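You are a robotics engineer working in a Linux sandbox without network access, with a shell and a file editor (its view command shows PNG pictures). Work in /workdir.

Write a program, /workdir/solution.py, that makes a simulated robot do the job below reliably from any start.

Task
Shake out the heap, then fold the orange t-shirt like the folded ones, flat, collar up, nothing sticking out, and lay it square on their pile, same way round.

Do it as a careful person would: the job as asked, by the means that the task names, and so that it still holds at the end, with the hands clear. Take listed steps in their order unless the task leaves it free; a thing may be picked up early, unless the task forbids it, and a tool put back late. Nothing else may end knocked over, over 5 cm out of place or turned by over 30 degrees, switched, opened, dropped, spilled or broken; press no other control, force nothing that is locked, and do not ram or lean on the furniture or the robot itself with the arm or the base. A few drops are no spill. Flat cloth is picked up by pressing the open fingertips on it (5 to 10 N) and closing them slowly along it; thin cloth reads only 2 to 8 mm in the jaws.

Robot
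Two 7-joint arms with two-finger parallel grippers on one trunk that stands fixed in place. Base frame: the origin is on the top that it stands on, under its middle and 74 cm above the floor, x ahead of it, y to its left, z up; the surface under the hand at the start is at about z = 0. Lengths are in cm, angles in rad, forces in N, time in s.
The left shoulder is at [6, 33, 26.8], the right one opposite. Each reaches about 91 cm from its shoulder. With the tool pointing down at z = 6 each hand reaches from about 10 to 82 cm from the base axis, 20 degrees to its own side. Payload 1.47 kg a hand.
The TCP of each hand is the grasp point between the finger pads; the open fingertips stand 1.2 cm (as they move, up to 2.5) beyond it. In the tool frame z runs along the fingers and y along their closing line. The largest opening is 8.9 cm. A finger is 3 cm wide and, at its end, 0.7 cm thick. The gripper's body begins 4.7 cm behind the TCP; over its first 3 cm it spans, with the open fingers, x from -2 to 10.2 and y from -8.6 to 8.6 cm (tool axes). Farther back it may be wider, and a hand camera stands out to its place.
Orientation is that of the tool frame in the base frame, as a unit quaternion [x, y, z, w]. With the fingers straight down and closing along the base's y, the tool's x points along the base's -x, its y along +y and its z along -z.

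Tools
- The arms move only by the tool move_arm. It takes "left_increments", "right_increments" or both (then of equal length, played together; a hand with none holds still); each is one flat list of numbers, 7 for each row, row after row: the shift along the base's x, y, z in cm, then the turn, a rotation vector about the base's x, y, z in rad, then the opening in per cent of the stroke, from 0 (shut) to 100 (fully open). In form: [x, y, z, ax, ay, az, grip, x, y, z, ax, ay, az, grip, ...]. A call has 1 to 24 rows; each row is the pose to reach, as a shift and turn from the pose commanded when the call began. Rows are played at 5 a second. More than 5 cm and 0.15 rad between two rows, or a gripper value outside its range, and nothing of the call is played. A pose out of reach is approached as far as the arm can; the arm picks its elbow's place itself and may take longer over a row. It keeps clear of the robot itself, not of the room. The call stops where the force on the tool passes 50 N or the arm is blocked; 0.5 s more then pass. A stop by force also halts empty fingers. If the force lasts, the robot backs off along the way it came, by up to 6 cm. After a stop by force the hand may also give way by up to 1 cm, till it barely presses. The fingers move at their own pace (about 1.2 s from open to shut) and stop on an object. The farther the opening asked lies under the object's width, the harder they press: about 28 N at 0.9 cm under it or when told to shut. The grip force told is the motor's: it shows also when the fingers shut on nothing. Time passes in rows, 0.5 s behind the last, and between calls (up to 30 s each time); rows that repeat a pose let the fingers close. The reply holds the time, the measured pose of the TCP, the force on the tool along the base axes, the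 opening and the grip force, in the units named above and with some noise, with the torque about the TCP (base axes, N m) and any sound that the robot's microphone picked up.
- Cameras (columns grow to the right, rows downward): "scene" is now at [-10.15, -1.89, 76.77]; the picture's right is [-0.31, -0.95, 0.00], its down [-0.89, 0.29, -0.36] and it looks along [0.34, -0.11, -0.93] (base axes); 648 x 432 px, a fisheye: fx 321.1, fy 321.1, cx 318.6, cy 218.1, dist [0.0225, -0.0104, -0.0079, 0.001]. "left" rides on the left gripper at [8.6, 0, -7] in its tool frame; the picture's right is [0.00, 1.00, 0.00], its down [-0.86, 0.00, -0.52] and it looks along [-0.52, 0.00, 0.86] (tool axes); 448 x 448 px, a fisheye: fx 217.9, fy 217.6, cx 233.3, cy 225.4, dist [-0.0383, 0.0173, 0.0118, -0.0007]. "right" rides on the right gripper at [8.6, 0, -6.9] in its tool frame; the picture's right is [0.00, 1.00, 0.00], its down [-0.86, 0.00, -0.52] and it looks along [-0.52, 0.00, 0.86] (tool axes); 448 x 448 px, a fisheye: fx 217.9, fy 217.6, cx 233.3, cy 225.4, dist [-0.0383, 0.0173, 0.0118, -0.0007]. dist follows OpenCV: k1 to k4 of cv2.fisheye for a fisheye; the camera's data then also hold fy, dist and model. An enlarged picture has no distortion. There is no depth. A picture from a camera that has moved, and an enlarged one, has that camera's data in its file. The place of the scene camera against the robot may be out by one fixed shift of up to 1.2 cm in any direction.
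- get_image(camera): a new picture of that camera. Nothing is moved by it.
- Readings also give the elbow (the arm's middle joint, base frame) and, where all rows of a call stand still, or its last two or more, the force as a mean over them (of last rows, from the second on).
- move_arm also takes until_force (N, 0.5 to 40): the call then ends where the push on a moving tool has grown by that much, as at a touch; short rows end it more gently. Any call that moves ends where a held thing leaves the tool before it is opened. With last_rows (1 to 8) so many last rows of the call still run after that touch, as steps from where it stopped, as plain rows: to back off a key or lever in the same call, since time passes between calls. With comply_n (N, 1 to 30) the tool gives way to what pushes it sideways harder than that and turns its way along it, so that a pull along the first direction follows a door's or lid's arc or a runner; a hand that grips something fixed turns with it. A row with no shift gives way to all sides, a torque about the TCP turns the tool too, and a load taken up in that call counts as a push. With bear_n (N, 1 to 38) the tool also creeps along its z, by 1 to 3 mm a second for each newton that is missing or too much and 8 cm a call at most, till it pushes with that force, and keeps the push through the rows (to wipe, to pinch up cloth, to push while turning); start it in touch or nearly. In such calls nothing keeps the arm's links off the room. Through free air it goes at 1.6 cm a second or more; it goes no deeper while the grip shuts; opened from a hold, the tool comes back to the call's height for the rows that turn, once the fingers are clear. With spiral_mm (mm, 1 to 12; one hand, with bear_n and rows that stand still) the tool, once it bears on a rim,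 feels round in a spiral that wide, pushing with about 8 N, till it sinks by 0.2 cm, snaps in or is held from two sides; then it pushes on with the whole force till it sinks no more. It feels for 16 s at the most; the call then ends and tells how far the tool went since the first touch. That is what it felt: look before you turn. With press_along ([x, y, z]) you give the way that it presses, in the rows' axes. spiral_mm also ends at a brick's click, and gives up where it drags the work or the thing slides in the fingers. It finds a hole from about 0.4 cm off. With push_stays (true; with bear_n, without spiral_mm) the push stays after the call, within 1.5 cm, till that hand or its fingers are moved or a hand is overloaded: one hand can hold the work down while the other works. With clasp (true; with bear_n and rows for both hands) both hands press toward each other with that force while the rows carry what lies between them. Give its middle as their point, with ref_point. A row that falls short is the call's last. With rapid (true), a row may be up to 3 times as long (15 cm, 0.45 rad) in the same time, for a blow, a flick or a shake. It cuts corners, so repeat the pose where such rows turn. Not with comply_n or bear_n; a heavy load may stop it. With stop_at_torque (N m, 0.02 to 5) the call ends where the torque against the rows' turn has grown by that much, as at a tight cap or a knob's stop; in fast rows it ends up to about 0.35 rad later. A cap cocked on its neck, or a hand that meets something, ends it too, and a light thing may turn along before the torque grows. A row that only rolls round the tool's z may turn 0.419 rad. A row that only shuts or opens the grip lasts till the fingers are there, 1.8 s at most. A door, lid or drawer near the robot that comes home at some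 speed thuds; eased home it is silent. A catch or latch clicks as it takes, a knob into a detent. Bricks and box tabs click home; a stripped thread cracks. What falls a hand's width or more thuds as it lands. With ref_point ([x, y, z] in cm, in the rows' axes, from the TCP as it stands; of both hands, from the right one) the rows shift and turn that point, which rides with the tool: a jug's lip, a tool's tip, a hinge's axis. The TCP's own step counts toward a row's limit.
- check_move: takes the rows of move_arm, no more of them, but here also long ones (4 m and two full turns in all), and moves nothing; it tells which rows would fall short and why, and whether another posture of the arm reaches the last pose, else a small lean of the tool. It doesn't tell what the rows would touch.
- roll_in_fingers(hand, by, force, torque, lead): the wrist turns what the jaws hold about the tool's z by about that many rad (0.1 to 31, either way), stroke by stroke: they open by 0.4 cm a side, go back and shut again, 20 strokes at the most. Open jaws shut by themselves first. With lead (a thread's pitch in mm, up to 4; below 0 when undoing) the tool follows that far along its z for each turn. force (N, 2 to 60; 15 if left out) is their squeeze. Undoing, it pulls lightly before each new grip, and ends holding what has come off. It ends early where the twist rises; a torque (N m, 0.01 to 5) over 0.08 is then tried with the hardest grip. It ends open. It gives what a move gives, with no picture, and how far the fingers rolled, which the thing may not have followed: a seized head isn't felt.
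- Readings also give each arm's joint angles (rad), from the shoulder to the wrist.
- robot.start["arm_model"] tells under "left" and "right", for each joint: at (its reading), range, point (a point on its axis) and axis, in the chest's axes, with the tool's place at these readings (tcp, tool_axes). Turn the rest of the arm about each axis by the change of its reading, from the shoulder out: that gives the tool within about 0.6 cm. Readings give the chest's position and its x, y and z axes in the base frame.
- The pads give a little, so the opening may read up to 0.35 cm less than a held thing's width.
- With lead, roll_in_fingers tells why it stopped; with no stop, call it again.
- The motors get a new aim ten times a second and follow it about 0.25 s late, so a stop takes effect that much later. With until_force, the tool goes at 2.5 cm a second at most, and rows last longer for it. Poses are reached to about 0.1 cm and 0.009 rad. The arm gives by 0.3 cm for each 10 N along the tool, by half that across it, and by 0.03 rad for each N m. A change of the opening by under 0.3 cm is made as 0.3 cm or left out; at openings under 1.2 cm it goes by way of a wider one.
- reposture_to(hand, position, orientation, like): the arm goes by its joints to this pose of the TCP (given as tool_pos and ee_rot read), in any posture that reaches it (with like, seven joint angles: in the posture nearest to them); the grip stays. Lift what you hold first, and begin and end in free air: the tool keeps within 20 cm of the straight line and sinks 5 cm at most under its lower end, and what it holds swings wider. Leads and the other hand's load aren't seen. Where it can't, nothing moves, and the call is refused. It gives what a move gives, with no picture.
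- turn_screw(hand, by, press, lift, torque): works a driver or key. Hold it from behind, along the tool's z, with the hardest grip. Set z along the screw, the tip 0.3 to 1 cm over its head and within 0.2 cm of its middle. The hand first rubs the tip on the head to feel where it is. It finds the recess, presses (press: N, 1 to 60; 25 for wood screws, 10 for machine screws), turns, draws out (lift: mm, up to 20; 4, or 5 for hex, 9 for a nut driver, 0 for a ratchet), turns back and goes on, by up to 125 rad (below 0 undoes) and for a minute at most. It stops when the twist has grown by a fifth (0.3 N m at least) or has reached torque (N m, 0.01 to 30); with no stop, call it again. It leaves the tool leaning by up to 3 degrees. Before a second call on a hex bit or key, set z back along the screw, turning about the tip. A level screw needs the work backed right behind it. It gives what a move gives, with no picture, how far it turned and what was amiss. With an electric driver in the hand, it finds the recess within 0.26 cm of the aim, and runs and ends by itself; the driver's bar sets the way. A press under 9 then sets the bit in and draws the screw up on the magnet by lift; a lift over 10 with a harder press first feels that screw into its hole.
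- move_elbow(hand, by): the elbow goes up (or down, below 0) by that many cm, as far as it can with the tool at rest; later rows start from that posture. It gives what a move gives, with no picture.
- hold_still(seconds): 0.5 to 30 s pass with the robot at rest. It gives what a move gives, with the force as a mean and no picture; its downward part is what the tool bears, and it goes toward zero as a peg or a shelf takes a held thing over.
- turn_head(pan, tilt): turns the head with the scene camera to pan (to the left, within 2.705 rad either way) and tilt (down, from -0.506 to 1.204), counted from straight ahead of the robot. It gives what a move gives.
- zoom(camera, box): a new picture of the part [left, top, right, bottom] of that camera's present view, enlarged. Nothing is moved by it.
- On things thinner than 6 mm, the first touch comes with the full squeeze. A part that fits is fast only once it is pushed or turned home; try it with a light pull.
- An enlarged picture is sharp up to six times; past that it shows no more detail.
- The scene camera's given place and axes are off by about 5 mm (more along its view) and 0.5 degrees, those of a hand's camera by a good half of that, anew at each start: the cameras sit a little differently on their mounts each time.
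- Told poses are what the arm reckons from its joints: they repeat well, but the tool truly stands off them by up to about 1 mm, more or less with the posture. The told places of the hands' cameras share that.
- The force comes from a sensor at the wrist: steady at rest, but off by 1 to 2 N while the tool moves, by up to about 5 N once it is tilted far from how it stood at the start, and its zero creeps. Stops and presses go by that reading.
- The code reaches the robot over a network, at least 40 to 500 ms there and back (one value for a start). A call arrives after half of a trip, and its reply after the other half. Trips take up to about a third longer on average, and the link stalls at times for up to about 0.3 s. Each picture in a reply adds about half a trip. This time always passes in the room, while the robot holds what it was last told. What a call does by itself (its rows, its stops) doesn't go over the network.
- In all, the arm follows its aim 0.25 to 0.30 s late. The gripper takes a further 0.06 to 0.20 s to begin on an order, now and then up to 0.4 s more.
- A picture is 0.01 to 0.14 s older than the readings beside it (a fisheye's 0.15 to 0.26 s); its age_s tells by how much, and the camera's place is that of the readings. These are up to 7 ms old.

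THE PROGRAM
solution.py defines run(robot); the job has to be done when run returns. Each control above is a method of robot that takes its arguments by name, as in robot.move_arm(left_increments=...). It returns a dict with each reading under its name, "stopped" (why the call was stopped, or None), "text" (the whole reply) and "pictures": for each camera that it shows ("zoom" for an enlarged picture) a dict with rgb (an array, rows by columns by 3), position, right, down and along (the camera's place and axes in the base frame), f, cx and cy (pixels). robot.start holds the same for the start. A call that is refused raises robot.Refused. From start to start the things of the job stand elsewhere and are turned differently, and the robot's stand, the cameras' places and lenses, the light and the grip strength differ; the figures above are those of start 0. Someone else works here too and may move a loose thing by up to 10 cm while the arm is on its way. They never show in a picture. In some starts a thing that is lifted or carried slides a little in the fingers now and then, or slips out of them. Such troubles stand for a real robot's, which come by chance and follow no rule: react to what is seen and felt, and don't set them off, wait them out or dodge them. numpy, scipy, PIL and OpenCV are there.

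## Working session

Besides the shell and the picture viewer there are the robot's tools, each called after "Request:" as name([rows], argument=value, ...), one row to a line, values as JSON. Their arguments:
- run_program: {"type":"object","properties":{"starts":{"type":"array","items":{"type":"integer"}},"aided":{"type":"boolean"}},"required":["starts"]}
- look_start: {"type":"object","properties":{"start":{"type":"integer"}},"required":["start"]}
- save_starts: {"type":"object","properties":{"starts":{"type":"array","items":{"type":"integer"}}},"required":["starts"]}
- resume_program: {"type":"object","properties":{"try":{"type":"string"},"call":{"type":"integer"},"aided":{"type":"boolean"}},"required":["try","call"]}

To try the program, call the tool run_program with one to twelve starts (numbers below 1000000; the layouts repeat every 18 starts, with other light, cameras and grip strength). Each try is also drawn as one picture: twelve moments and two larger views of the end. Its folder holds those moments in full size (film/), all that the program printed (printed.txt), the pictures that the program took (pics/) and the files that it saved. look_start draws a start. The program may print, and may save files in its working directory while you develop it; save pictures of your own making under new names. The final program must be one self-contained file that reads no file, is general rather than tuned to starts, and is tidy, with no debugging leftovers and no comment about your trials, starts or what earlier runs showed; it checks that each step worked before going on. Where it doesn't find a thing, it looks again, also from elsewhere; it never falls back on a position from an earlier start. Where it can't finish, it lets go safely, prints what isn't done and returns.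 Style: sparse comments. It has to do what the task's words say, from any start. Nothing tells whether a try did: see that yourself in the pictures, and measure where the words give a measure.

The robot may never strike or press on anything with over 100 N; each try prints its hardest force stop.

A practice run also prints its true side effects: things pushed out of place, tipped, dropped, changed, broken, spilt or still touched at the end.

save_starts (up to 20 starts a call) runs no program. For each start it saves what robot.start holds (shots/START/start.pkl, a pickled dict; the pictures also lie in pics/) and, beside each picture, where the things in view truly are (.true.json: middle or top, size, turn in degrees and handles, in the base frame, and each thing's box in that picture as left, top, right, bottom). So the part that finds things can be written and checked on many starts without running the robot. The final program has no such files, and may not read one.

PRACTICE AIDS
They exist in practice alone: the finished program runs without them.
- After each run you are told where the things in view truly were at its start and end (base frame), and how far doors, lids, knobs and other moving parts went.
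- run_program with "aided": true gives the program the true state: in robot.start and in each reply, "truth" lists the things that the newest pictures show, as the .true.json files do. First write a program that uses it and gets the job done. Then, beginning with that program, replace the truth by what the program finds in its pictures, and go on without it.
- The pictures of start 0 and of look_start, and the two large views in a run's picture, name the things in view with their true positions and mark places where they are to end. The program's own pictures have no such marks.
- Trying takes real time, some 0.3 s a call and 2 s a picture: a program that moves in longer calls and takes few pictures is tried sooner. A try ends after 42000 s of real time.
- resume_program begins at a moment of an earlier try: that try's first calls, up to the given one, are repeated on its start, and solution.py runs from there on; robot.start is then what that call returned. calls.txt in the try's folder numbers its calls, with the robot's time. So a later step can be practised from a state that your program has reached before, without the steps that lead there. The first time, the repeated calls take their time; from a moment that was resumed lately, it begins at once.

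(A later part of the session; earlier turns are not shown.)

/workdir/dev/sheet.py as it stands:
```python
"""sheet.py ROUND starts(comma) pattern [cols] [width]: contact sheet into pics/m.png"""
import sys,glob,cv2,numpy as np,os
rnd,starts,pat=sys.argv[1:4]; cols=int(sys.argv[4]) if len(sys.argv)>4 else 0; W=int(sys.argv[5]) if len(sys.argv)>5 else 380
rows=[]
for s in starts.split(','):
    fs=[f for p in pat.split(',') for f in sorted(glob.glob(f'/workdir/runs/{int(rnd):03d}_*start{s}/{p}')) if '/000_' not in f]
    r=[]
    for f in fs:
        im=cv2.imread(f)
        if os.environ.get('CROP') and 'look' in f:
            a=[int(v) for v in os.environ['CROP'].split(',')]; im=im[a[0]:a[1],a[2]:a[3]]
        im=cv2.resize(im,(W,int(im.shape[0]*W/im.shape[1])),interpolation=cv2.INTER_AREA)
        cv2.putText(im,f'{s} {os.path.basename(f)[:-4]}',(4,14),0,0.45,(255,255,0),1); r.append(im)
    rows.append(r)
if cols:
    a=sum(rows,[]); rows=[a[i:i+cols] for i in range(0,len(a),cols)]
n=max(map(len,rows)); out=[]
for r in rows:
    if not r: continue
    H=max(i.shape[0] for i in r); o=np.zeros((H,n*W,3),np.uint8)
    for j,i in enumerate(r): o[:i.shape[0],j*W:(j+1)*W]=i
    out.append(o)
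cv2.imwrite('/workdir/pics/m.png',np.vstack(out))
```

View /workdir/pics/m.png

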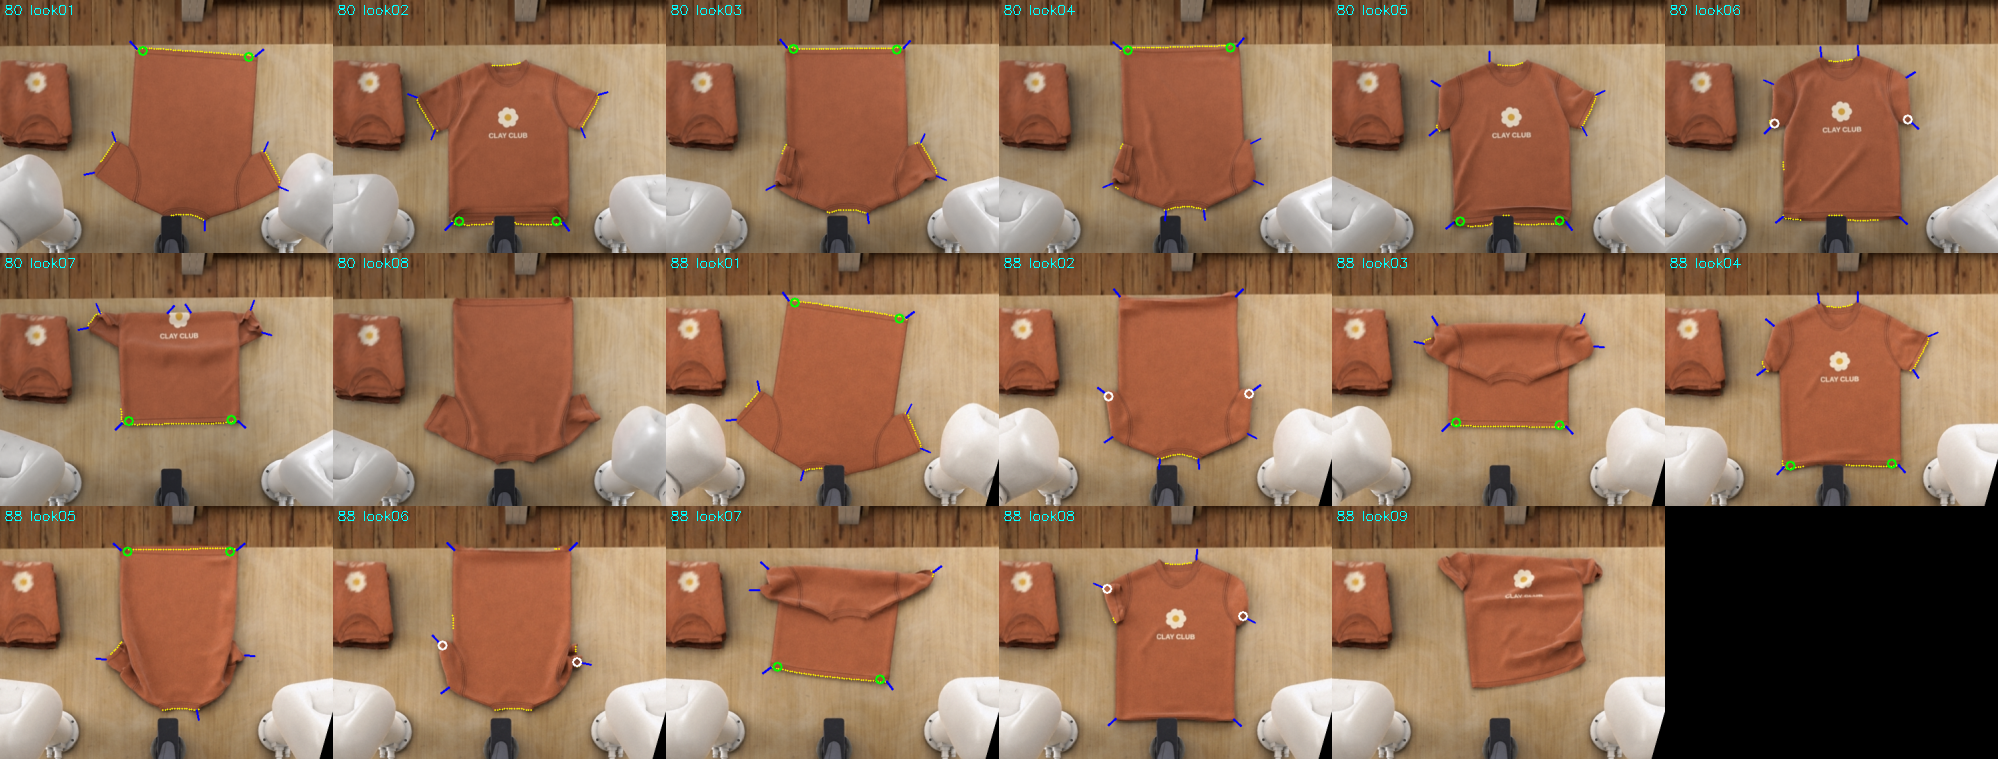

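```bash
cd /workdir; CROP=0,380,60,560 python dev/sheet.py 12 19,22,24,91,82 'look0*.png' 0 222; for s in 19 22 24 91 82; do echo "=== $s"; grep -v '^#' runs/012_start$s/log.txt | grep -v '^register' | cut -c1-190 | sed -e "s/'own_corners': //" | head -42; done
```

```text
=== 19
P {}
pile [42.96446575 39.89459777] 84.72949844401592 [20.60360757 22.88376832] 3.6635929642228113 shift [-0.41457724 -0.58097161] table 61.21475115577278 66.28945498073543 -57.4413795683238
look 1 298 {'top_z': 12.8, [[43.3, -23.4, 0.2], [35.4, -25.4, 0.2], [33.5, -13.2, 0.1], [41.2, -30.3, 0.4]], 'lies_open': 0.17, 'neck': [27.3, -17.4, 0.1]}
match () [ 66.7 -44.2] 2.97 hem 0 off 0.2 over 0.16 sleeve 25.2 ease 0.0
hanging 54.6 pale 0.069
look 2 461 {'top_z': 6.1, [[31.6, -16.9, 0.2], [32.3, -10.8, 1.1], [39.6, -27.8, 2.3], [36.1, -23.0, 4.8]], 'lies_open': 0.26, 'neck': [38.1, -42.7, 2.4]}
match () [ 44.9 -58.2] 2.33 hem 0 off 0.46 over 0.0 sleeve 25.0 ease 0.0
hanging 30.7 pale 0.0
span 37.8 hem False
look 3 682 {'top_z': 4.5, [[29.9, 14.4, 2.3], [51.3, 18.3, 0.7], [38.3, -14.3, 0.4], [42.6, -3.5, 0.5]], 'lies_open': 0.37, 'neck': [54.7, -20.6, 2.6]}
match () [ 60.1 -25.1] 1.62 hem 0 off 0.34 over 7.56 sleeve 24.6 ease 0.0
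hanging 30.2 pale 0.0
span 53.5 hem False
look 4 1221 {'top_z': 3.1, [[55.8, 23.4, 2.3], [32.6, 1.7, 1.2], [54.0, -29.7, 0.7], [21.6, 9.4, 0.9]], 'lies_open': 0.67, 'neck': [30.1, -17.1, 0.4]}
match () [68.5 14.1] 3.84 hem 0 off 0.05 over 0.0 sleeve 19.7 ease 0.0
hanging 44.2 pale 0.039
span 34.1 hem False
look 5 1505 {'top_z': 3.2, [[21.3, 20.0, 0.9], [15.3, -6.9, 0.2], [40.0, -18.5, 0.3], [51.2, 13.3, 1.4]], 'lies_open': 0.81, 'neck': [51.7, -15.1, 1.6]}
match () [62.2 -6.8] 3.16 hem 0 off 0.27 over 19.52 sleeve 15.0 ease 0.2
hanging 49.1 pale 0.0
span 27.6 hem True
look 6 1365 {'top_z': 3.5, [[55.5, 10.2, 3.0], [55.2, -16.1, 0.6], [24.5, -21.6, 0.8], [28.6, 12.4, 0.5]], 'lies_open': 0.75, 'neck': [10.7, -2.2, 0.4]}
match () [ 40.3 -36. ] 1.65 hem 0 off 0.56 over 15.72 sleeve 25.2 ease 0.4
hanging 48.5 pale 0.0
span 28.6 hem True
look 7 1339 {'top_z': 4.4, [[56.0, 12.0, 2.0], [54.0, -14.8, 1.4], [23.3, -22.7, 0.4], [27.9, 13.1, 0.6]], 'lies_open': 0.74, 'neck': [10.7, -3.1, 0.5]}
match () [ 18.6 -16.7] 0.68 hem 0 off 0.42 over 16.56 sleeve 15.0 ease 0.6
hanging 28.0 pale 0.0
span 40.4 hem False
look 8 1136 {'top_z': 3.3, [[24.4, 22.4, 1.2], [21.8, -10.9, 0.2], [49.3, -22.9, 0.4], [46.6, 23.0, 1.5]], 'lies_open': 0.62, 'neck': [38.3, -0.9, 0.9]}
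TIME
left [{'name': 'orange t-shirt', 'centre': [41.7, 2.5, 0.8], 'corners': [[21.6, -12.0, 0.2], [52.7, -22.8, 0.3], [50.5, 22.6, 1.1], [24.4, 22.4, 1.2]], 'top_z': 3.3, [[24.4, 2
=== 22
P {}
pile [37.25607563 44.02416918] 86.56921269555443 [20.77321503 22.69149314] 4.109904200168269 shift [-1.21969918  0.47734853] table 56.843321014957674 72.09564658915886 -53.83462387311564
look 1 313 {'top_z': 12.8, [[38.3, -18.4, 0.2], [30.4, -20.3, 0.2], [28.5, -8.2, 0.1], [36.2, -25.3, 0.4]], 'lies_open': 0.17, 'neck': [22.3, -12.4, 0.1]}
match () [ 59.  -42.3] 2.86 hem 0 off 0.24 over 0.12 sleeve 25.2 ease 0.0
hanging 54.4 pale 0.028
look 2 495 {'top_z': 5.7, [[30.9, -17.3, 0.2], [30.8, -10.6, 0.9], [41.0, -28.5, 1.9], [32.9, -23.1, 3.8]], 'lies_open': 0.26, 'neck': [36.9, -42.9, 1.3]}
match () [  7.1 -50.7] 0.39 hem 1.5 off 0.28 over 1.12 sleeve 23.3 ease 0.0
hanging 33.3 pale 0.0
span 41.0 hem False
look 3 1239 {'top_z': 4.3, [[20.9, 13.4, 0.2], [48.7, 18.8, 1.1], [34.2, -10.6, 0.1], [21.8, -22.8, 1.1]], 'lies_open': 0.63, 'neck': [48.2, -20.5, 2.5]}
match () [37.8 20.3] 4.8 hem 3 off 0.33 over 0.0 sleeve 15.9 ease 0.0
hanging 48.6 pale 0.0
span 29.0 hem True
look 4 1439 {'top_z': 4.0, [[51.3, 12.0, 0.2], [52.4, -18.6, 2.3], [26.5, -19.9, 0.1], [22.7, 17.6, 0.7]], 'lies_open': 0.74, 'neck': [10.8, -5.3, 0.5]}
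match () [61.1 -4.6] 3.18 hem 0 off 0.28 over 1.48 sleeve 19.7 ease 0.0
hanging 49.5 pale 0.0
span 31.2 hem True
look 5 1660 {'top_z': 2.6, [[57.3, 12.8, -2.5], [58.1, -20.3, 0.7], [20.0, -26.3, 1.2], [21.7, 22.3, 0.8]], 'lies_open': 0.9, 'neck': [11.9, -1.6, 0.5]}
match () [60.9 -3.6] 3.12 hem 0 off 0.01 over 0.0 sleeve 21.0 ease 0.2
look 6 1235 {'top_z': 3.3, [[58.8, 4.8, 0.9], [58.0, -15.1, -3.4], [23.1, -24.9, 1.2], [22.1, -1.2, 2.3]], 'lies_open': 0.68, 'neck': [12.9, 0.2, 0.4]}
match (1,) [62.6 -1. ] 3.1 hem 0 off 0.1 over 0.16 sleeve 22.7 ease 1
look 7 933 {'top_z': 3.1, [[59.3, 5.8, -1.2], [59.8, -7.9, -0.3], [27.7, -4.0, 2.3], [24.4, -0.3, 1.4]], 'lies_open': 0.52, 'neck': [13.7, -0.4, 0.4]}
match (1, -1) [62.6 -0.5] 3.15 hem 0 off 0.05 over 2.6 sleeve 25.1 ease 1
look 8 456 {'top_z': 5.1, [[58.4, 4.6, -0.6], [58.9, -9.7, 0.5], [38.6, -9.9, 1.6], [40.6, 6.6, 2.0]], 'lies_open': 0.29, 'neck': [59.2, 0.0, -0.6]}
packet [46.2 -1. ] -3.15 [24.  19.2] bulge 0.4 dent 0.7 spot [0.9 2.1]
match (1, -1) [76.9  2.2] 3.2 hem 0 off 0.4 over 20.2 sleeve 25.1 ease 1
match (1,) [78.6  2.2] 3.2 hem 1.5 off 0.26 over 0.0 sleeve 15.0 ease 1
hanging 38.9 pale 0.039
look 9 550 {'top_z': 5.0, [[36.8, -16.7, 1.9], [28.7, -8.4, 0.5], [36.5, -7.2, 1.1], [36.0, -33.3, 2.0]], 'lies_open': 0.28, 'neck': [40.9, -19.4, 1.8]}
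match () [ 47.9 -53.7] 2.38 hem 0 off 0.32 over 1.84 sleeve 25.2 ease 0.4
hanging 28.6 pale 0.0
span 45.8 hem False
look 10 1078 {'top_z': 3.9, [[31.5, 8.4, 0.2], [45.6, 23.1, 0.2], [18.0, -4.1, 1.1], [43.0, -17.0, 0.6]], 'lies_open': 0.55, 'neck': [38.4, -24.3, 0.2]}
TIME
left [{'name': 'orange t-shirt', 'centre': [40.6, -4.7, 0.9], 'corners': [[32.5, -23.7, 0.6], [50.7, -25.1, 0.7], [48.8, 21.4, 1.1], [17.8, -2.9, 0.2]], 'top_z': 3.9, [[31.5, 
=== 24
P {'two': 0.01}
pile [46.82689916 29.1072223 ] 90.10423071313951 [20.62293055 22.7699978 ] 3.2774142409998284 shift [-1.95568512 -0.83168865] table 66.3954961919165 56.53565256424645 -68.65077788155331
look 1 303 {'top_z': 12.8, [[48.3, -33.4, 0.2], [40.4, -35.4, 0.2], [38.5, -23.2, 0.1], [46.2, -40.3, 0.4]], 'lies_open': 0.17, 'neck': [32.3, -27.4, 0.1]}
match () [ 24.2 -29.4] 5.36 hem 3 off 0.29 over 0.0 sleeve 15.0 ease 0.0
hanging 53.8 pale 0.144
look 2 522 {'top_z': 5.5, [[35.8, -22.5, 0.2], [29.4, -13.8, 1.0], [43.6, -33.2, 1.4], [31.6, -28.0, 3.6]], 'lies_open': 0.28, 'neck': [38.4, -49.4, 3.4]}
match () [ 23.7 -66.2] 1.56 hem 0 off 0.42 over 0.0 sleeve 19.0 ease 0.0
hanging 37.0 pale 0.0
span 43.6 hem False
pile [45.63671225 30.84987473] 98.92851878230994 [20.66190363 22.86329969] 3.1512081704263126 shift [-2.01677764 -0.88659804] table 66.35323722932151 56.49609845509297 -68.74209070177118
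look 3 1318 {'top_z': 3.6, [[35.1, 12.3, 0.2], [57.0, 17.3, 1.0], [45.6, -13.3, 0.6], [27.7, -23.2, 0.7]], 'lies_open': 0.68, 'neck': [55.1, -22.5, 2.5]}
match () [48.7 20.2] 4.77 hem 0 off 0.13 over 8.52 sleeve 17.6 ease 0.0
hanging 50.8 pale 0.0
span 29.8 hem True
look 4 1547 {'top_z': 3.4, [[61.4, 9.0, 0.4], [62.2, -18.3, 0.7], [27.1, -19.4, 0.1], [28.5, 13.7, 0.8]], 'lies_open': 0.82, 'neck': [16.4, -4.4, 0.5]}
match () [66.5 -7.1] 3.11 hem 0 off 0.26 over 1.12 sleeve 18.9 ease 0.0
hanging 49.0 pale 0.0
span 30.8 hem True
look 5 1558 {'top_z': 3.2, [[62.5, 9.1, 0.4], [62.4, -19.3, 0.6], [27.9, -19.6, 0.1], [28.7, 12.9, 0.7]], 'lies_open': 0.81, 'neck': [17.5, -3.5, 0.8]}
match () [67.2 -6.9] 3.11 hem 0 off 0.2 over 0.0 sleeve 18.7 ease 0.2
hanging 29.3 pale 0.0
span 42.3 hem False
look 6 1248 {'top_z': 2.6, [[24.0, 11.5, 1.3], [23.6, -22.8, 0.4], [45.4, -30.1, 0.1], [46.2, 18.8, 1.2]], 'lies_open': 0.64, 'neck': [37.7, -5.9, 0.8]}
match () [71.5 -5.9] 3.14 hem 0 off 0.28 over 82.2 sleeve 18.6 ease 0.4
hanging 48.1 pale 0.0
span 32.1 hem True
look 7 1820 {'top_z': 2.8, [[62.5, 11.0, 2.3], [63.1, -21.3, 2.0], [25.7, -29.5, 0.7], [26.7, 18.9, 0.8]], 'lies_open': 0.96, 'neck': [16.4, -6.3, 0.5]}
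match () [65.5 -6.7] 3.14 hem 0 off 0.02 over 0.0 sleeve 23.1 ease 0.6
pile [46.12237894 31.43126624] 95.81861037342911 [20.58669885 22.76642118] 3.199968548729407 shift [-2.03907893 -0.98416411] table 66.3401792024447 56.3877305203307 -68.8155116639086
look 8 1419 {'top_z': 3.3, [[63.0, 3.0, 2.1], [65.6, -12.7, 1.7], [30.6, -26.0, 0.7], [30.1, 4.5, 1.8]], 'lies_open': 0.75, 'neck': [18.2, -1.1, 0.5]}
TIME
left [{'name': 'orange t-shirt', 'centre': [40.3, -1.5, 0.6], 'corners': [[30.6, -26.0, 0.7], [66.4, -13.0, 0.9], [65.2, 9.6, 0.6], [21.8, 12.5, 0.6]], 'top_z': 3.3, [[63.0, 3
=== 91
P {'dip': 0}
pile [43.23055173 39.81208033] 84.41596104781291 [20.53895985 22.75160591] 4.153399303307036 shift [ 0.70521379 -1.57704888] table 62.050100200400834 66.98832903153408 -58.807533759772554
look 1 300 {'top_z': 12.8, [[43.3, -23.4, 0.2], [35.4, -25.4, 0.2], [33.5, -13.2, 0.1], [41.2, -30.3, 0.4]], 'lies_open': 0.17, 'neck': [27.3, -17.4, 0.1]}
match () [ 66.6 -45.5] 2.94 hem 1.5 off 0.21 over 0.12 sleeve 25.2 ease 0.0
hanging 54.4 pale 0.093
look 2 470 {'top_z': 6.2, [[32.2, -17.9, 0.2], [31.5, -11.7, 0.8], [40.1, -28.4, 3.3], [34.0, -23.9, 4.1]], 'lies_open': 0.25, 'neck': [38.5, -44.4, 2.1]}
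match () [ 25.4 -61.2] 1.64 hem 0 off 0.26 over 0.84 sleeve 19.3 ease 0.0
hanging 38.3 pale 0.0
span 41.3 hem False
look 3 1120 {'top_z': 4.5, [[32.4, 13.9, 0.3], [53.5, 20.5, 1.0], [39.5, -8.2, 0.1], [23.2, -20.4, 1.5]], 'lies_open': 0.59, 'neck': [50.9, -17.4, 2.7]}
match () [49.3 20.3] 4.75 hem 3 off 0.29 over 6.72 sleeve 25.2 ease 0.0
hanging 40.7 pale 0.159
span 39.9 hem False
look 4 1611 {'top_z': 3.5, [[54.5, 16.0, 0.6], [26.9, 18.3, 0.2], [14.9, -5.2, 0.1], [55.4, -23.0, 2.3]], 'lies_open': 0.85, 'neck': [31.3, -22.8, 0.2]}
match () [43.9 22.4] 4.6 hem 0 off 0.49 over 14.28 sleeve 25.2 ease 0.0
hanging 47.4 pale 0.061
span 32.2 hem True
look 5 1522 {'top_z': 3.2, [[9.7, -16.2, 0.2], [8.5, 11.5, 1.0], [48.3, 10.8, 1.7], [40.3, -14.4, 0.1]], 'lies_open': 0.79, 'neck': [55.7, -1.9, 0.7]}
match () [ 5.7 -2.3] 0.07 hem 3 off 0.22 over 1.64 sleeve 15.0 ease 0.2
hanging 44.5 pale 0.072
span 32.2 hem True
look 6 1552 {'top_z': 3.1, [[9.7, -16.5, 0.2], [9.5, 11.2, 0.6], [49.7, 9.1, 1.2], [43.3, -15.8, 0.2]], 'lies_open': 0.8, 'neck': [55.4, -3.1, 1.3]}
match () [ 6.9 -2.6] 0.01 hem 3 off 0.03 over 1.24 sleeve 15.0 ease 0.4
hanging 43.2 pale 0.119
span 43.8 hem False
look 7 1425 {'top_z': 3.7, [[27.5, -23.5, 0.2], [17.8, 7.8, 1.2], [57.2, 15.1, 1.9], [52.6, -27.3, 0.1]], 'lies_open': 0.74, 'neck': [53.6, 1.5, 0.2]}
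match () [21.3 -6.7] 0.09 hem 0 off 0.22 over 0.6 sleeve 21.8 ease 0.6
hanging 45.1 pale 0.097
span 31.1 hem True
look 8 1710 {'top_z': 2.7, [[8.9, -18.9, 0.3], [9.2, 14.6, 1.0], [49.6, 14.0, 1.2], [45.7, -16.9, 0.1]], 'lies_open': 0.89, 'neck': [55.7, -0.2, 0.6]}
match () [ 8.1 -1.9] 0.01 hem 1.5 off 0.05 over 0.0 sleeve 18.3 ease 0.8
look 9 1411 {'top_z': 4.6, [[8.8, -17.4, 0.2], [9.4, 6.2, 1.9], [47.2, 8.2, 3.2], [45.6, -16.7, 0.1]], 'lies_open': 0.74, 'neck': [55.4, 1.1, 0.5]}
TIME
left [{'name': 'orange t-shirt', 'centre': [34.0, -2.2, 0.7], 'corners': [[8.8, -17.4, 0.2], [49.7, -20.3, 0.8], [56.6, 6.7, 1.6], [9.1, 11.5, 0.7]], 'top_z': 4.6, [[8.8, -17.
=== 82
P {'two': 0.1}
pile [39.09715229 35.31091629] 85.21055040098946 [20.56863046 22.82542372] 3.775565861587042 shift [-1.41618426  0.05118889] table 61.23994052341716 61.64179852616618 -64.06327759697751
look 1 348 {'top_z': 12.8, [[28.7, -25.6, 0.2], [36.6, -23.7, 0.2], [38.4, -35.8, 0.1], [30.8, -18.8, 0.4]], 'lies_open': 0.16, 'neck': [44.7, -31.6, 0.1]}
match () [ 60.6 -54. ] 2.72 hem 0 off 0.29 over 1.24 sleeve 24.8 ease 0.0
hanging 42.6 pale 0.087
look 2 580 {'top_z': 5.5, [[35.9, -24.9, 1.1], [33.1, -11.8, 0.2], [34.2, -3.1, 1.1], [36.0, -35.7, 3.4]], 'lies_open': 0.31, 'neck': [46.9, -21.2, 0.9]}
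match () [ 63.4 -27.4] 3.11 hem 0 off 0.48 over 0.0 sleeve 15.0 ease 0.0
hanging 43.9 pale 0.0
span 39.7 hem False
look 3 1651 {'top_z': 3.4, [[12.6, -20.8, 1.1], [19.1, 11.5, 0.5], [55.5, 14.8, 1.5], [46.4, -20.4, 2.0]], 'lies_open': 0.86, 'neck': [59.4, -10.1, 0.2]}
match () [61.8 -9. ] 3.12 hem 0 off 0.12 over 30.64 sleeve 16.3 ease 0.0
hanging 46.6 pale 0.1
span 31.9 hem True
look 4 1697 {'top_z': 3.5, [[7.8, -19.8, 1.0], [9.5, 14.4, 0.6], [48.1, 17.3, 0.8], [45.1, -15.6, 2.0]], 'lies_open': 0.89, 'neck': [55.1, -4.8, 0.4]}
match () [ 6.3 -2.3] -0.06 hem 1.5 off 0.02 over 0.0 sleeve 17.4 ease 0.0
hanging 43.9 pale 0.082
span 31.9 hem True
look 5 1686 {'top_z': 2.9, [[7.9, -19.7, 0.7], [10.0, 14.2, 0.2], [44.9, 14.5, 0.1], [45.0, -21.1, 2.1]], 'lies_open': 0.88, 'neck': [54.9, -5.1, 0.5]}
match () [ 5.6 -1.5] -0.06 hem 3 off 0.04 over 0.0 sleeve 19.2 ease 0.2
hanging 42.7 pale 0.144
span 43.3 hem False
look 6 1328 {'top_z': 3.2, [[18.7, -17.4, 0.7], [27.2, 15.4, 0.2], [49.2, 17.3, 0.2], [53.3, -25.8, 0.9]], 'lies_open': 0.68, 'neck': [48.5, -8.9, 0.2]}
match () [20.1 -1.8] -0.08 hem 0 off 0.28 over 0.12 sleeve 21.7 ease 0.4
hanging 46.9 pale 0.106
span 32.2 hem True
look 7 1730 {'top_z': 3.2, [[8.1, -20.0, 0.4], [10.5, 14.5, 0.2], [45.6, 19.0, 0.1], [46.3, -20.6, 1.5]], 'lies_open': 0.9, 'neck': [55.1, -5.0, 0.2]}
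match () [ 6.  -2.5] -0.03 hem 3 off 0.0 over 0.0 sleeve 19.2 ease 0.6
RETRY a hand did not get there
look 8 1731 {'top_z': 3.2, [[8.1, -20.0, 0.4], [10.5, 14.5, 0.2], [45.6, 19.0, 0.1], [46.3, -20.6, 1.5]], 'lies_open': 0.9, 'neck': [55.1, -5.0, 0.2]}
match () [ 5.9 -2.5] -0.04 hem 3 off 0.0 over 0.0 sleeve 19.2 ease 0.6
look 9 1258 {'top_z': 4.0, [[7.8, -18.1, 0.2], [8.7, 1.9, 1.7], [43.4, 4.5, 1.6], [46.0, -18.1, 1.5]], 'lies_open': 0.67, 'neck': [54.9, -2.7, 0.3]}
match (-1,) [ 5.5 -2.6] -0.04 hem 1.5 off 0.21 over 1.32 sleeve 16.4 ease 1
RETRY a hand did not get there
look 10 1258 {'top_z': 4.0, [[7.8, -18.1, 0.2], [8.7, 1.9, 1.7], [43.4, 4.5, 1.6], [46.0, -18.1, 1.5]], 'lies_open': 0.67, 'neck': [54.9, -2.7, 0.3]}
match (-1,) [ 5.4 -2.7] -0.03 hem 1.5 off 0.21 over 0.72 sleeve 16.5 ease 1
RETRY a hand did not get there
look 11 1258 {'top_z': 4.0, [[7.8, -18.1, 0.2], [8.7, 1.9, 1.7], [43.4, 4.5, 1.6], [46.0, -18.1, 1.5]], 'lies_open': 0.67, 'neck': [54.9, -2.7, 0.3]}
match (-1,) [ 5.5 -2.6] -0.04 hem 1.5 off 0.21 over 1.0 sleeve 16.3 ease 1
RETRY a hand did not get there
look 12 1258 {'top_z': 4.0, [[7.8, -18.1, 0.2], [8.7, 1.9, 1.7], [43.4, 4.5, 1.6], [46.0, -18.1, 1.5]], 'lies_open': 0.67, 'neck': [54.9, -2.7, 0.3]}
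match (-1,) [ 5.5 -2.5] -0.04 hem 1.5 off 0.21 over 1.32 sleeve 16.4 ease 1
RETRY a hand did not get there
```

View /workdir/pics/m.png

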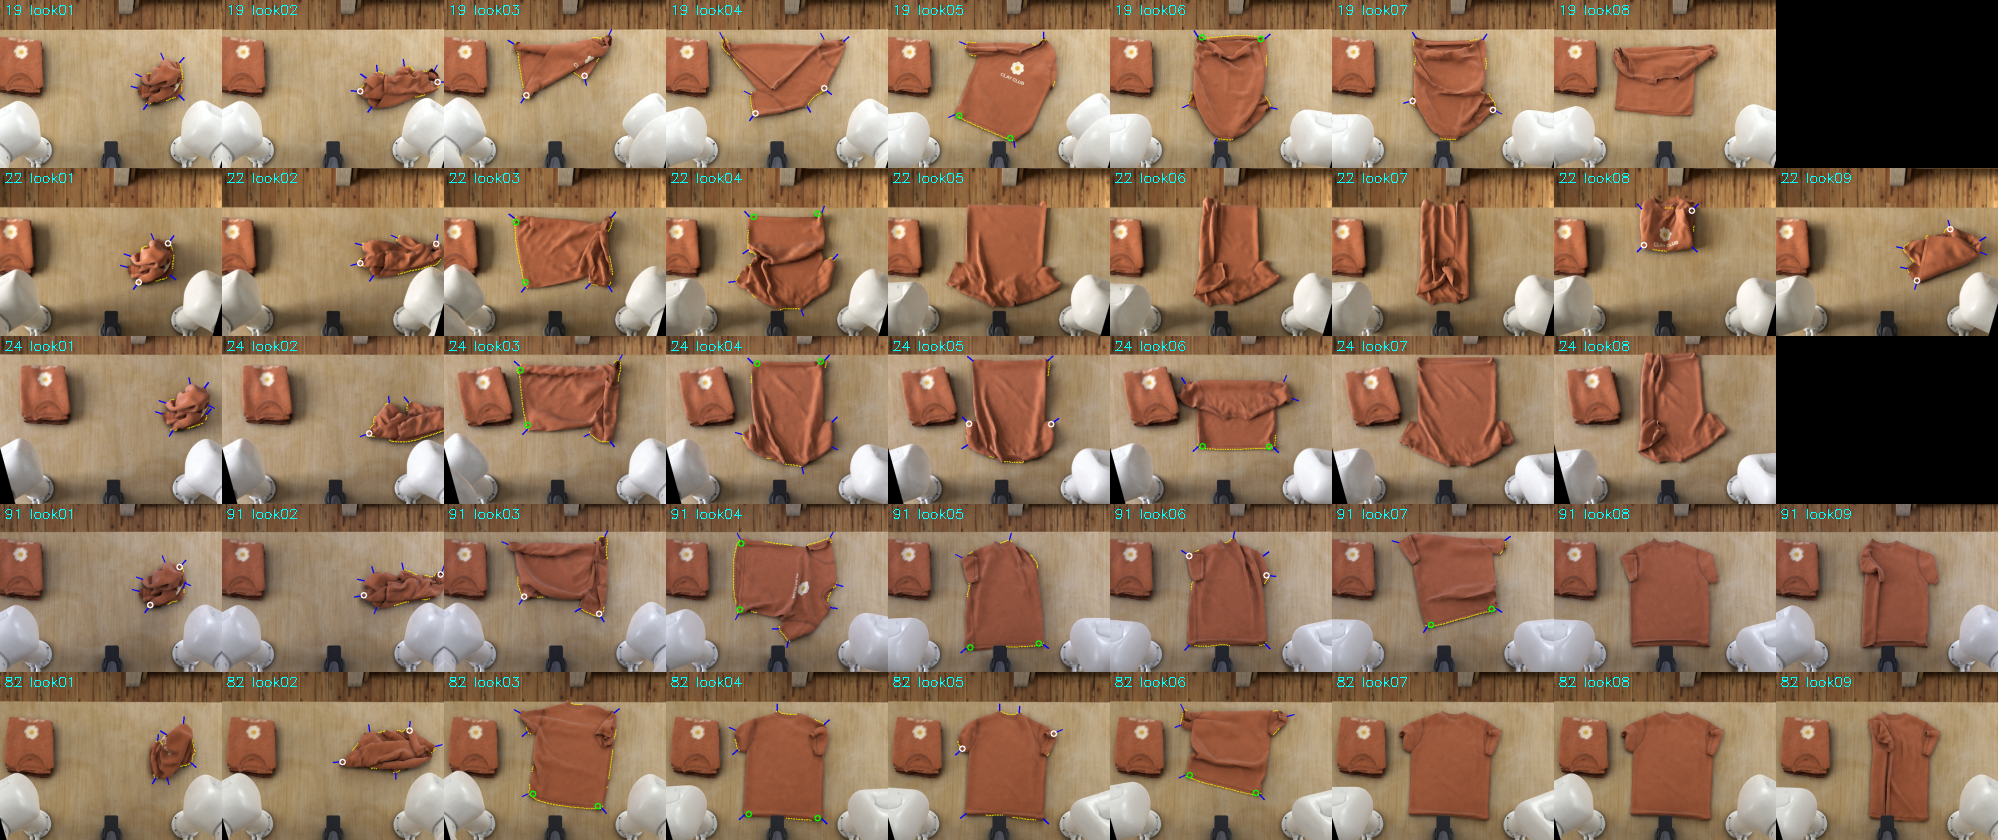

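```bash
cd /workdir; grep -n -A34 'look 7 ' runs/012_start82/log.txt | grep -v 'get_image' | grep -v '^[0-9]*.look' | cut -c1-420; grep -i 'stop' runs/012_start*/log.txt | grep -v 'touch' | cut -c1-420 | head -20
```

```text
135-match () [ 6.  -2.5] -0.03 hem 3 off 0.0 over 0.0 sleeve 19.2 ease 0.6
136-#103 pinch:move_arm t=205.0 (+4.1, real 20/6772) | l [24.7, 16.8, 17.0] F[-3, 3, -5] o4.8 g0 j3=0.3 | r [40.0, 17.3, 16.8] F[3, -2, 5] o4.99 g0 j3=0.6 left hand out of reach, approached as far as the arm can: row 6 (row 6: the arm would meet the other arm; short by 2.0 cm and 0.017 rad)
137-RETRY a hand did not get there
138-#104 recover:move_arm t=206.2 (+1.2, real 7/6779) | l [24.6, 16.8, 17.1] F[-3, 2, -5] o4.5 g0 j3=0.3 | r [40.1, 17.3, 16.9] F[3, -2, 5] o4.5 g0 j3=0.6 
139-#105 park:move_arm t=208.3 (+2.1, real 12/6791) | l [25.0, 16.8, 18.4] F[0, 0, 0] o4.5 g0 j3=0.3 | r [39.9, 17.2, 26.4] F[0, 0, 0] o4.5 g0 j3=0.9 left hand out of reach, approached as far as the arm can: row 1 (row 1: the arm would meet the other arm; short by 8.9 cm and 0.0 rad)
140-#106 reposture:reposture_to t=210.5 (+2.2, real 10/6801) | l [29.0, 46.0, 30.5] F[0, 0, 0] o4.5 g0 j3=-0.0 | r [39.9, 17.2, 26.4] F[0, 0, 0] o4.5 g0 j3=0.9 
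141-#107 reposture:reposture_to t=214.2 (+3.7, real 20/6821) | l [29.0, 46.0, 30.5] F[0, 0, 0] o4.5 g0 j3=-0.0 | r [29.0, -46.0, 30.5] F[0, 1, 0] o4.5 g0 j3=-0.0 
142-#108 zoom:zoom t=214.2 (+0.0, real 4/6824) 
144-match () [ 5.9 -2.5] -0.04 hem 3 off 0.0 over 0.0 sleeve 19.2 ease 0.6
145-#109 pinch:move_arm t=218.5 (+4.3, real 18/6842) | l [14.1, 14.9, 14.4] F[0, 0, 0] o4.8 g0 j3=0.7 | r [39.8, 17.3, 14.5] F[0, 0, 0] o4.8 g0 j3=0.9 
148-register [0. 0.] 0.91 {'left': (array([-0.4,  0. ]), 0.95), 'right': (array([0.2, 0. ]), 0.93)}
149-#112 pinch:move_arm t=221.7 (+3.2, real 36/6887) | l [13.6, 15.0, 3.0] F[0, 0, 0] o4.8 g0 j3=0.6 | r [39.9, 17.3, 2.7] F[0, 0, 0] o4.8 g0 j3=0.8 
150-#113 pinch:move_arm t=223.2 (+1.5, real 69/6955) | l [13.6, 14.8, 2.6] F[0, 0, 6] o4.84 g1 j3=0.6 | r [40.0, 17.4, 2.5] F[-1, 0, 6] o4.84 g1 j3=0.8 
151-#114 pinch:move_arm t=224.8 (+1.6, real 84/7040) | l [13.7, 14.6, 2.9] F[0, -2, 14] o0.37 g28 j3=0.6 | r [40.1, 17.4, 2.7] F[0, -2, 11] o0.37 g28 j3=0.8 
152-#115 move:move_arm t=228.0 (+3.2, real 204/7244) | l [13.2, 5.4, 3.2] F[0, 0, 2] o0.37 g28 j3=0.7 | r [39.3, 1.2, 2.9] F[0, 1, 3] o0.37 g28 j3=0.9 
153-#116 let_go:move_arm t=230.6 (+2.6, real 155/7399) | l [13.0, 0.9, 6.1] F[0, 0, -1] o4.5 g0 j3=0.8 | r [39.2, -3.3, 5.8] F[0, 0, 0] o4.5 g0 j3=1.1 
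154-#117 park:move_arm t=234.0 (+3.4, real 66/7466) | l [29.0, 46.0, 30.5] F[0, 0, 0] o4.5 g0 j3=-0.3 | r [29.1, -45.9, 30.5] F[0, 0, 0] o4.5 g0 j3=2.4 
155-#118 reposture:reposture_to t=238.7 (+4.7, real 22/7487) | l [29.0, 46.0, 30.5] F[0, 0, 0] o4.5 g0 j3=-0.3 | r [29.0, -46.0, 30.5] F[0, 0, 0] o4.5 g0 j3=-0.0 
156-#119 zoom:zoom t=238.7 (+0.0, real 4/7491) 
158-match (-1,) [ 5.5 -2.6] -0.04 hem 1.5 off 0.21 over 1.32 sleeve 16.4 ease 1
159-#120 pinch:move_arm t=241.7 (+3.0, real 14/7506) | l [37.1, -13.8, 17.9] F[-1, 0, 0] o4.77 g0 j3=0.6 | r [25.6, -22.6, 17.4] F[0, 0, 0] o4.77 g0 j3=0.6 left hand out of reach, approached as far as the arm can: row 6 (row 6: the arm would meet the other arm; short by 6.7 cm and 0.0 rad) / right hand out of reach, approached as far as the arm can: row 6 (row 6: the arm would meet the other arm; short by 2.5 cm 
160-RETRY a hand did not get there
161-#121 recover:move_arm t=243.3 (+1.6, real 7/7513) | l [37.1, -13.8, 17.9] F[0, 0, 0] o4.5 g0 j3=0.6 | r [25.6, -22.6, 17.4] F[0, 0, 0] o4.5 g0 j3=0.6 
162-#122 park:move_arm t=244.7 (+1.4, real 9/7523) | l [37.4, -13.7, 19.4] F[2, 4, 0] o4.5 g0 j3=0.6 | r [30.4, -23.0, 26.2] F[-2, -3, 1] o4.5 g0 j3=0.4 left hand out of reach, approached as far as the arm can: row 1 (row 1: the arm would meet the other arm; short by 8.5 cm and 0.0 rad)
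163-#123 reposture:reposture_to t=247.5 (+2.8, real 14/7537) | l [29.0, 46.0, 30.5] F[0, 0, 0] o4.5 g0 j3=-0.0 | r [30.4, -22.9, 26.1] F[0, 0, 0] o4.5 g0 j3=0.4 
164-#124 reposture:reposture_to t=249.4 (+1.9, real 7/7544) | l [29.0, 46.0, 30.5] F[0, 0, 0] o4.5 g0 j3=-0.0 | r [29.0, -46.0, 30.4] F[0, 1, 0] o4.5 g0 j3=-0.0 
165-#125 zoom:zoom t=249.4 (+0.0, real 3/7547) 
167-match (-1,) [ 5.4 -2.7] -0.03 hem 1.5 off 0.21 over 0.72 sleeve 16.5 ease 1
168-#126 pinch:move_arm t=252.7 (+3.3, real 13/7561) | l [37.1, -13.8, 17.7] F[0, 0, -1] o4.77 g0 j3=1.0 | r [25.6, -22.6, 17.4] F[0, 1, 0] o4.77 g0 j3=0.5 left hand out of reach, approached as far as the arm can: row 6 (row 6: the arm would meet the other arm; short by 6.5 cm and 0.0 rad) / right hand out of reach, approached as far as the arm can: row 6 (row 6: the arm would meet the other arm; short by 2.5 cm 
runs/012_start19/log.txt:#31 move:move_arm t=58.1 (+2.4, real 174/2110) | l [32.9, 16.3, 56.9] F[1, -2, 0] o0.36 g27 j3=0.4 | r [32.9, -22.0, 57.0] F[-1, 3, 0] o0.49 g28 j3=0.4 stopped in row 4 (left hand): the force on the tool changed by as much as was asked; the commanded pose now lies on the row's line, as far along as the tool got
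runs/012_start19/log.txt:#45 move:move_arm t=95.0 (+6.9, real 260/3548) | l [32.7, 24.1, 56.9] F[2, -2, -1] o0.32 g28 j3=0.1 | r [32.8, -30.0, 56.9] F[-1, 2, 0] o0.29 g28 j3=0.1 stopped in row 12 (right hand): the force on the tool changed by as much as was asked; the commanded pose now lies on the row's line, as far along as the tool got
runs/012_start19/log.txt:#59 move:move_arm t=128.8 (+2.0, real 89/4948) | l [32.8, 14.4, 56.9] F[2, -2, 0] o0.36 g6 j3=0.1 | r [32.8, -20.3, 57.1] F[0, 3, 0] o0.29 g8 j3=0.4 stopped in row 3 (left hand): the force on the tool changed by as much as was asked; the commanded pose now lies on the row's line, as far along as the tool got
runs/012_start19/log.txt:#73 move:move_arm t=158.6 (+2.2, real 85/5906) | l [32.7, 11.2, 57.0] F[2, -2, -1] o0.32 g28 j3=0.2 | r [32.9, -17.0, 57.1] F[0, 3, 0] o0.23 g28 j3=0.2 stopped in row 3 (right hand): the force on the tool changed by as much as was asked; the commanded pose now lies on the row's line, as far along as the tool got
runs/012_start19/log.txt:#87 move:move_arm t=189.3 (+2.3, real 98/7000) | l [33.0, 11.6, 56.8] F[2, -2, -1] o0.29 g27 j3=0.2 | r [32.9, -17.6, 56.8] F[0, 3, 0] o0.36 g28 j3=0.2 stopped in row 3 (left hand): the force on the tool changed by as much as was asked; the commanded pose now lies on the row's line, as far along as the tool got
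runs/012_start19/log.txt:#101 move:move_arm t=223.9 (+2.7, real 120/8347) | l [32.8, 17.6, 57.1] F[2, -3, 0] o0.4 g28 j3=0.3 | r [32.7, -23.4, 57.0] F[-1, 3, 0] o0.49 g8 j3=0.2 stopped in row 4 (right hand): the force on the tool changed by as much as was asked; the commanded pose now lies on the row's line, as far along as the tool got
runs/012_start22/log.txt:#31 move:move_arm t=52.0 (+2.9, real 151/2014) | l [32.9, 17.9, 56.8] F[0, -2, 0] o0.32 g28 j3=0.4 | r [33.0, -23.7, 57.2] F[0, 2, -1] o0.32 g28 j3=0.3 stopped in row 5 (right hand): the force on the tool changed by as much as was asked; the commanded pose now lies on the row's line, as far along as the tool got
runs/012_start22/log.txt:#45 move:move_arm t=80.2 (+2.0, real 81/2903) | l [32.8, 11.9, 57.0] F[0, -2, 0] o0.32 g28 j3=0.2 | r [32.9, -17.7, 56.9] F[0, 3, 0] o0.36 g28 j3=0.3 stopped in row 3 (right hand): the force on the tool changed by as much as was asked; the commanded pose now lies on the row's line, as far along as the tool got
runs/012_start22/log.txt:#59 move:move_arm t=108.2 (+2.2, real 72/3692) | l [32.8, 13.0, 56.8] F[0, -2, 0] o0.36 g27 j3=0.2 | r [32.9, -18.9, 57.0] F[0, 2, 0] o0.24 g28 j3=0.3 stopped in row 3 (left hand): the force on the tool changed by as much as was asked; the commanded pose now lies on the row's line, as far along as the tool got
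runs/012_start22/log.txt:#113 move:move_arm t=226.7 (+5.6, real 200/8513) | l [32.7, 20.2, 56.9] F[0, -1, -1] o0.41 g28 j3=0.1 | r [32.9, -26.1, 56.9] F[0, 1, -1] o0.36 g28 j3=0.1 stopped in row 10 (right hand): the force on the tool changed by as much as was asked; the commanded pose now lies on the row's line, as far along as the tool got
runs/012_start24/log.txt:#33 move:move_arm t=62.2 (+2.7, real 135/2051) | l [32.9, 17.0, 56.8] F[0, -2, -1] o0.32 g28 j3=0.4 | r [33.0, -27.2, 57.0] F[0, 2, 0] o0.32 g28 j3=0.2 stopped in row 4 (right hand): the force on the tool changed by as much as was asked; the commanded pose now lies on the row's line, as far along as the tool got
runs/012_start24/log.txt:#55 move:move_arm t=104.0 (+3.2, real 145/3089) | l [32.8, 10.2, 56.8] F[0, -2, -1] o0.36 g28 j3=0.6 | r [32.8, -20.2, 56.9] F[-1, 2, 0] o0.36 g28 j3=0.3 stopped in row 4 (right hand): the force on the tool changed by as much as was asked; the commanded pose now lies on the row's line, as far along as the tool got
runs/012_start24/log.txt:#71 move:move_arm t=144.5 (+2.3, real 99/4679) | l [33.0, 10.6, 56.7] F[0, -2, -1] o0.43 g28 j3=0.5 | r [32.8, -20.7, 56.7] F[0, 2, 0] o0.36 g28 j3=0.2 stopped in row 3 (left hand): the force on the tool changed by as much as was asked; the commanded pose now lies on the row's line, as far along as the tool got
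runs/012_start24/log.txt:#87 move:move_arm t=181.6 (+3.1, real 174/6067) | l [32.8, 16.4, 56.8] F[0, -2, -1] o0.43 g28 j3=0.3 | r [32.8, -26.5, 56.9] F[0, 2, 0] o0.41 g28 j3=0.0 stopped in row 4 (left hand): the force on the tool changed by as much as was asked; the commanded pose now lies on the row's line, as far along as the tool got
runs/012_start24/log.txt:#102 move:move_arm t=212.2 (+2.3, real 110/7229) | l [32.7, 11.2, 56.8] F[0, -2, -1] o0.36 g28 j3=0.4 | r [32.6, -21.5, 56.9] F[0, 2, 0] o0.32 g28 j3=0.0 stopped in row 3 (left hand): the force on the tool changed by as much as was asked; the commanded pose now lies on the row's line, as far along as the tool got
runs/012_start72/log.txt:#96 move:move_arm t=191.1 (+3.7, real 178/7477) | l [32.9, 12.6, 57.1] F[-1, -1, -1] o0.51 g19 j3=0.4 | r [32.9, -22.7, 57.0] F[0, 2, 0] o0.35 g27 j3=0.2 stopped in row 7 (right hand): the force on the tool changed by as much as was asked; the commanded pose now lies on the row's line, as far along as the tool got
runs/012_start72/log.txt:#110 move:move_arm t=216.4 (+2.0, real 67/8261) | l [32.8, 11.4, 56.9] F[0, -2, -1] o0.35 g28 j3=0.3 | r [32.8, -21.6, 57.0] F[0, 3, 0] o0.35 g28 j3=0.1 stopped in row 3 (right hand): the force on the tool changed by as much as was asked; the commanded pose now lies on the row's line, as far along as the tool got
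runs/012_start80/log.txt:#19 move:move_arm t=35.0 (+2.2, real 67/897) | l [33.1, 14.1, 56.8] F[0, -3, 0] o0.56 g4 j3=0.4 | r [33.0, -19.9, 56.8] F[0, 2, 0] o0.33 g24 j3=0.3 stopped in row 3 (left hand): the force on the tool changed by as much as was asked; the commanded pose now lies on the row's line, as far along as the tool got
runs/012_start80/log.txt:#34 move:move_arm t=69.1 (+2.2, real 89/2099) | l [33.0, 12.9, 57.0] F[0, -2, 0] o0.2 g24 j3=0.1 | r [33.0, -18.9, 57.1] F[0, 2, 0] o0.23 g24 j3=-0.1 stopped in row 3 (right hand): the force on the tool changed by as much as was asked; the commanded pose now lies on the row's line, as far along as the tool got
runs/012_start80/log.txt:#49 move:move_arm t=102.6 (+2.1, real 87/3064) | l [32.8, 13.4, 56.9] F[0, -3, 0] o0.23 g24 j3=-0.0 | r [32.9, -19.4, 56.8] F[0, 2, 0] o0.33 g24 j3=-0.1 stopped in row 3 (right hand): the force on the tool changed by as much as was asked; the commanded pose now lies on the row's line, as far along as the tool got
```

```bash
cd /workdir; grep -h -i -E 'stopped|blocked' runs/012_start*/log.txt | grep -v 'changed by as much' | cut -c1-460 | head; echo; grep -h 'out of reach' runs/012_start*/log.txt | grep -v 'other arm' | cut -c1-400 | head; cat runs/012_start82/printed.txt | tail -5; grep -c 'other arm' runs/012_start*/log.txt runs/011*/log.txt
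```

```text
#140 park:move_arm t=277.8 (+1.4, real 8/7694) | l [37.1, -13.5, 19.0] F[0, 0, 0] o4.5 g0 j3=1.1 | r [26.8, -22.5, 19.5] F[0, 0, 0] o4.5 g0 j3=0.4 left hand out of reach, approached as far as the arm can: row 1 (row 1: the arm would meet the other arm; short by 8.6 cm and 0.0 rad) / stops so far: 1, the hardest at 50 N / stopped in row 2 (right hand): the force on the tool passed its limit at 50 N (the r
#164 park:move_arm t=327.6 (+1.7, real 12/7965) | l [37.5, -13.8, 20.3] F[0, 0, 0] o4.5 g0 j3=1.0 | r [27.9, -22.7, 21.6] F[0, 0, 0] o4.5 g0 j3=0.2 left hand out of reach, approached as far as the arm can: row 1 (row 1: the arm would meet the other arm; short by 7.7 cm and 0.0 rad) / stops so far: 2, the hardest at 70 N / stopped in row 2 (right hand): the force on the tool passed its limit at 70 N (the r
#170 park:move_arm t=339.2 (+1.6, real 9/8026) | l [37.3, -13.8, 19.1] F[0, 0, 0] o4.5 g0 j3=1.0 | r [27.4, -22.7, 20.7] F[0, 0, 0] o4.5 g0 j3=0.3 left hand out of reach, approached as far as the arm can: row 1 (row 1: the arm would meet the other arm; short by 8.9 cm and 0.0 rad) / stops so far: 3, the hardest at 76 N / stopped in row 2 (right hand): the force on the tool passed its limit at 76 N (the r

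runs/012_start19/log.txt:0
runs/012_start22/log.txt:0
runs/012_start24/log.txt:0
runs/012_start72/log.txt:0
runs/012_start80/log.txt:0
runs/012_start81/log.txt:1
runs/012_start82/log.txt:20
runs/012_start86/log.txt:0
runs/012_start87/log.txt:0
runs/012_start88/log.txt:0
runs/012_start89/log.txt:0
runs/012_start91/log.txt:1
runs/011_start54/log.txt:0
runs/011_start55/log.txt:0
runs/011_start56/log.txt:0
runs/011_start57/log.txt:0
runs/011_start58/log.txt:0
runs/011_start59/log.txt:0
runs/011_start60/log.txt:0
runs/011_start61/log.txt:0
runs/011_start63/log.txt:0
runs/011_start64/log.txt:0
runs/011_start70/log.txt:0
runs/011_start73/log.txt:0
```

```bash
cd /workdir; CROP=20,360,140,480 python dev/sheet.py 12 72,89,81,87,86 'look02.png,look03.png,look04.png' 5 400 && python - <<'EOF'
import cv2,glob,numpy as np
rows=[]
for k in (2,3,4,5):
    r=[]
    for s in (72,89,81,87,86):
        kk=k if s!=86 or k==2 else k-1
        im=cv2.imread(f'/workdir/runs/012_start{s}/look{kk:02d}.png')[20:360,150:490]
        im=cv2.resize(im,(390,390),interpolation=cv2.INTER_CUBIC); cv2.putText(im,f'{s} look{kk}',(4,14),0,0.5,(255,255,0),1); r.append(im)
    rows.append(np.hstack(r))
cv2.imwrite('/workdir/pics/m.png',np.vstack(rows))
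EOF
```

```text
(no output)
```

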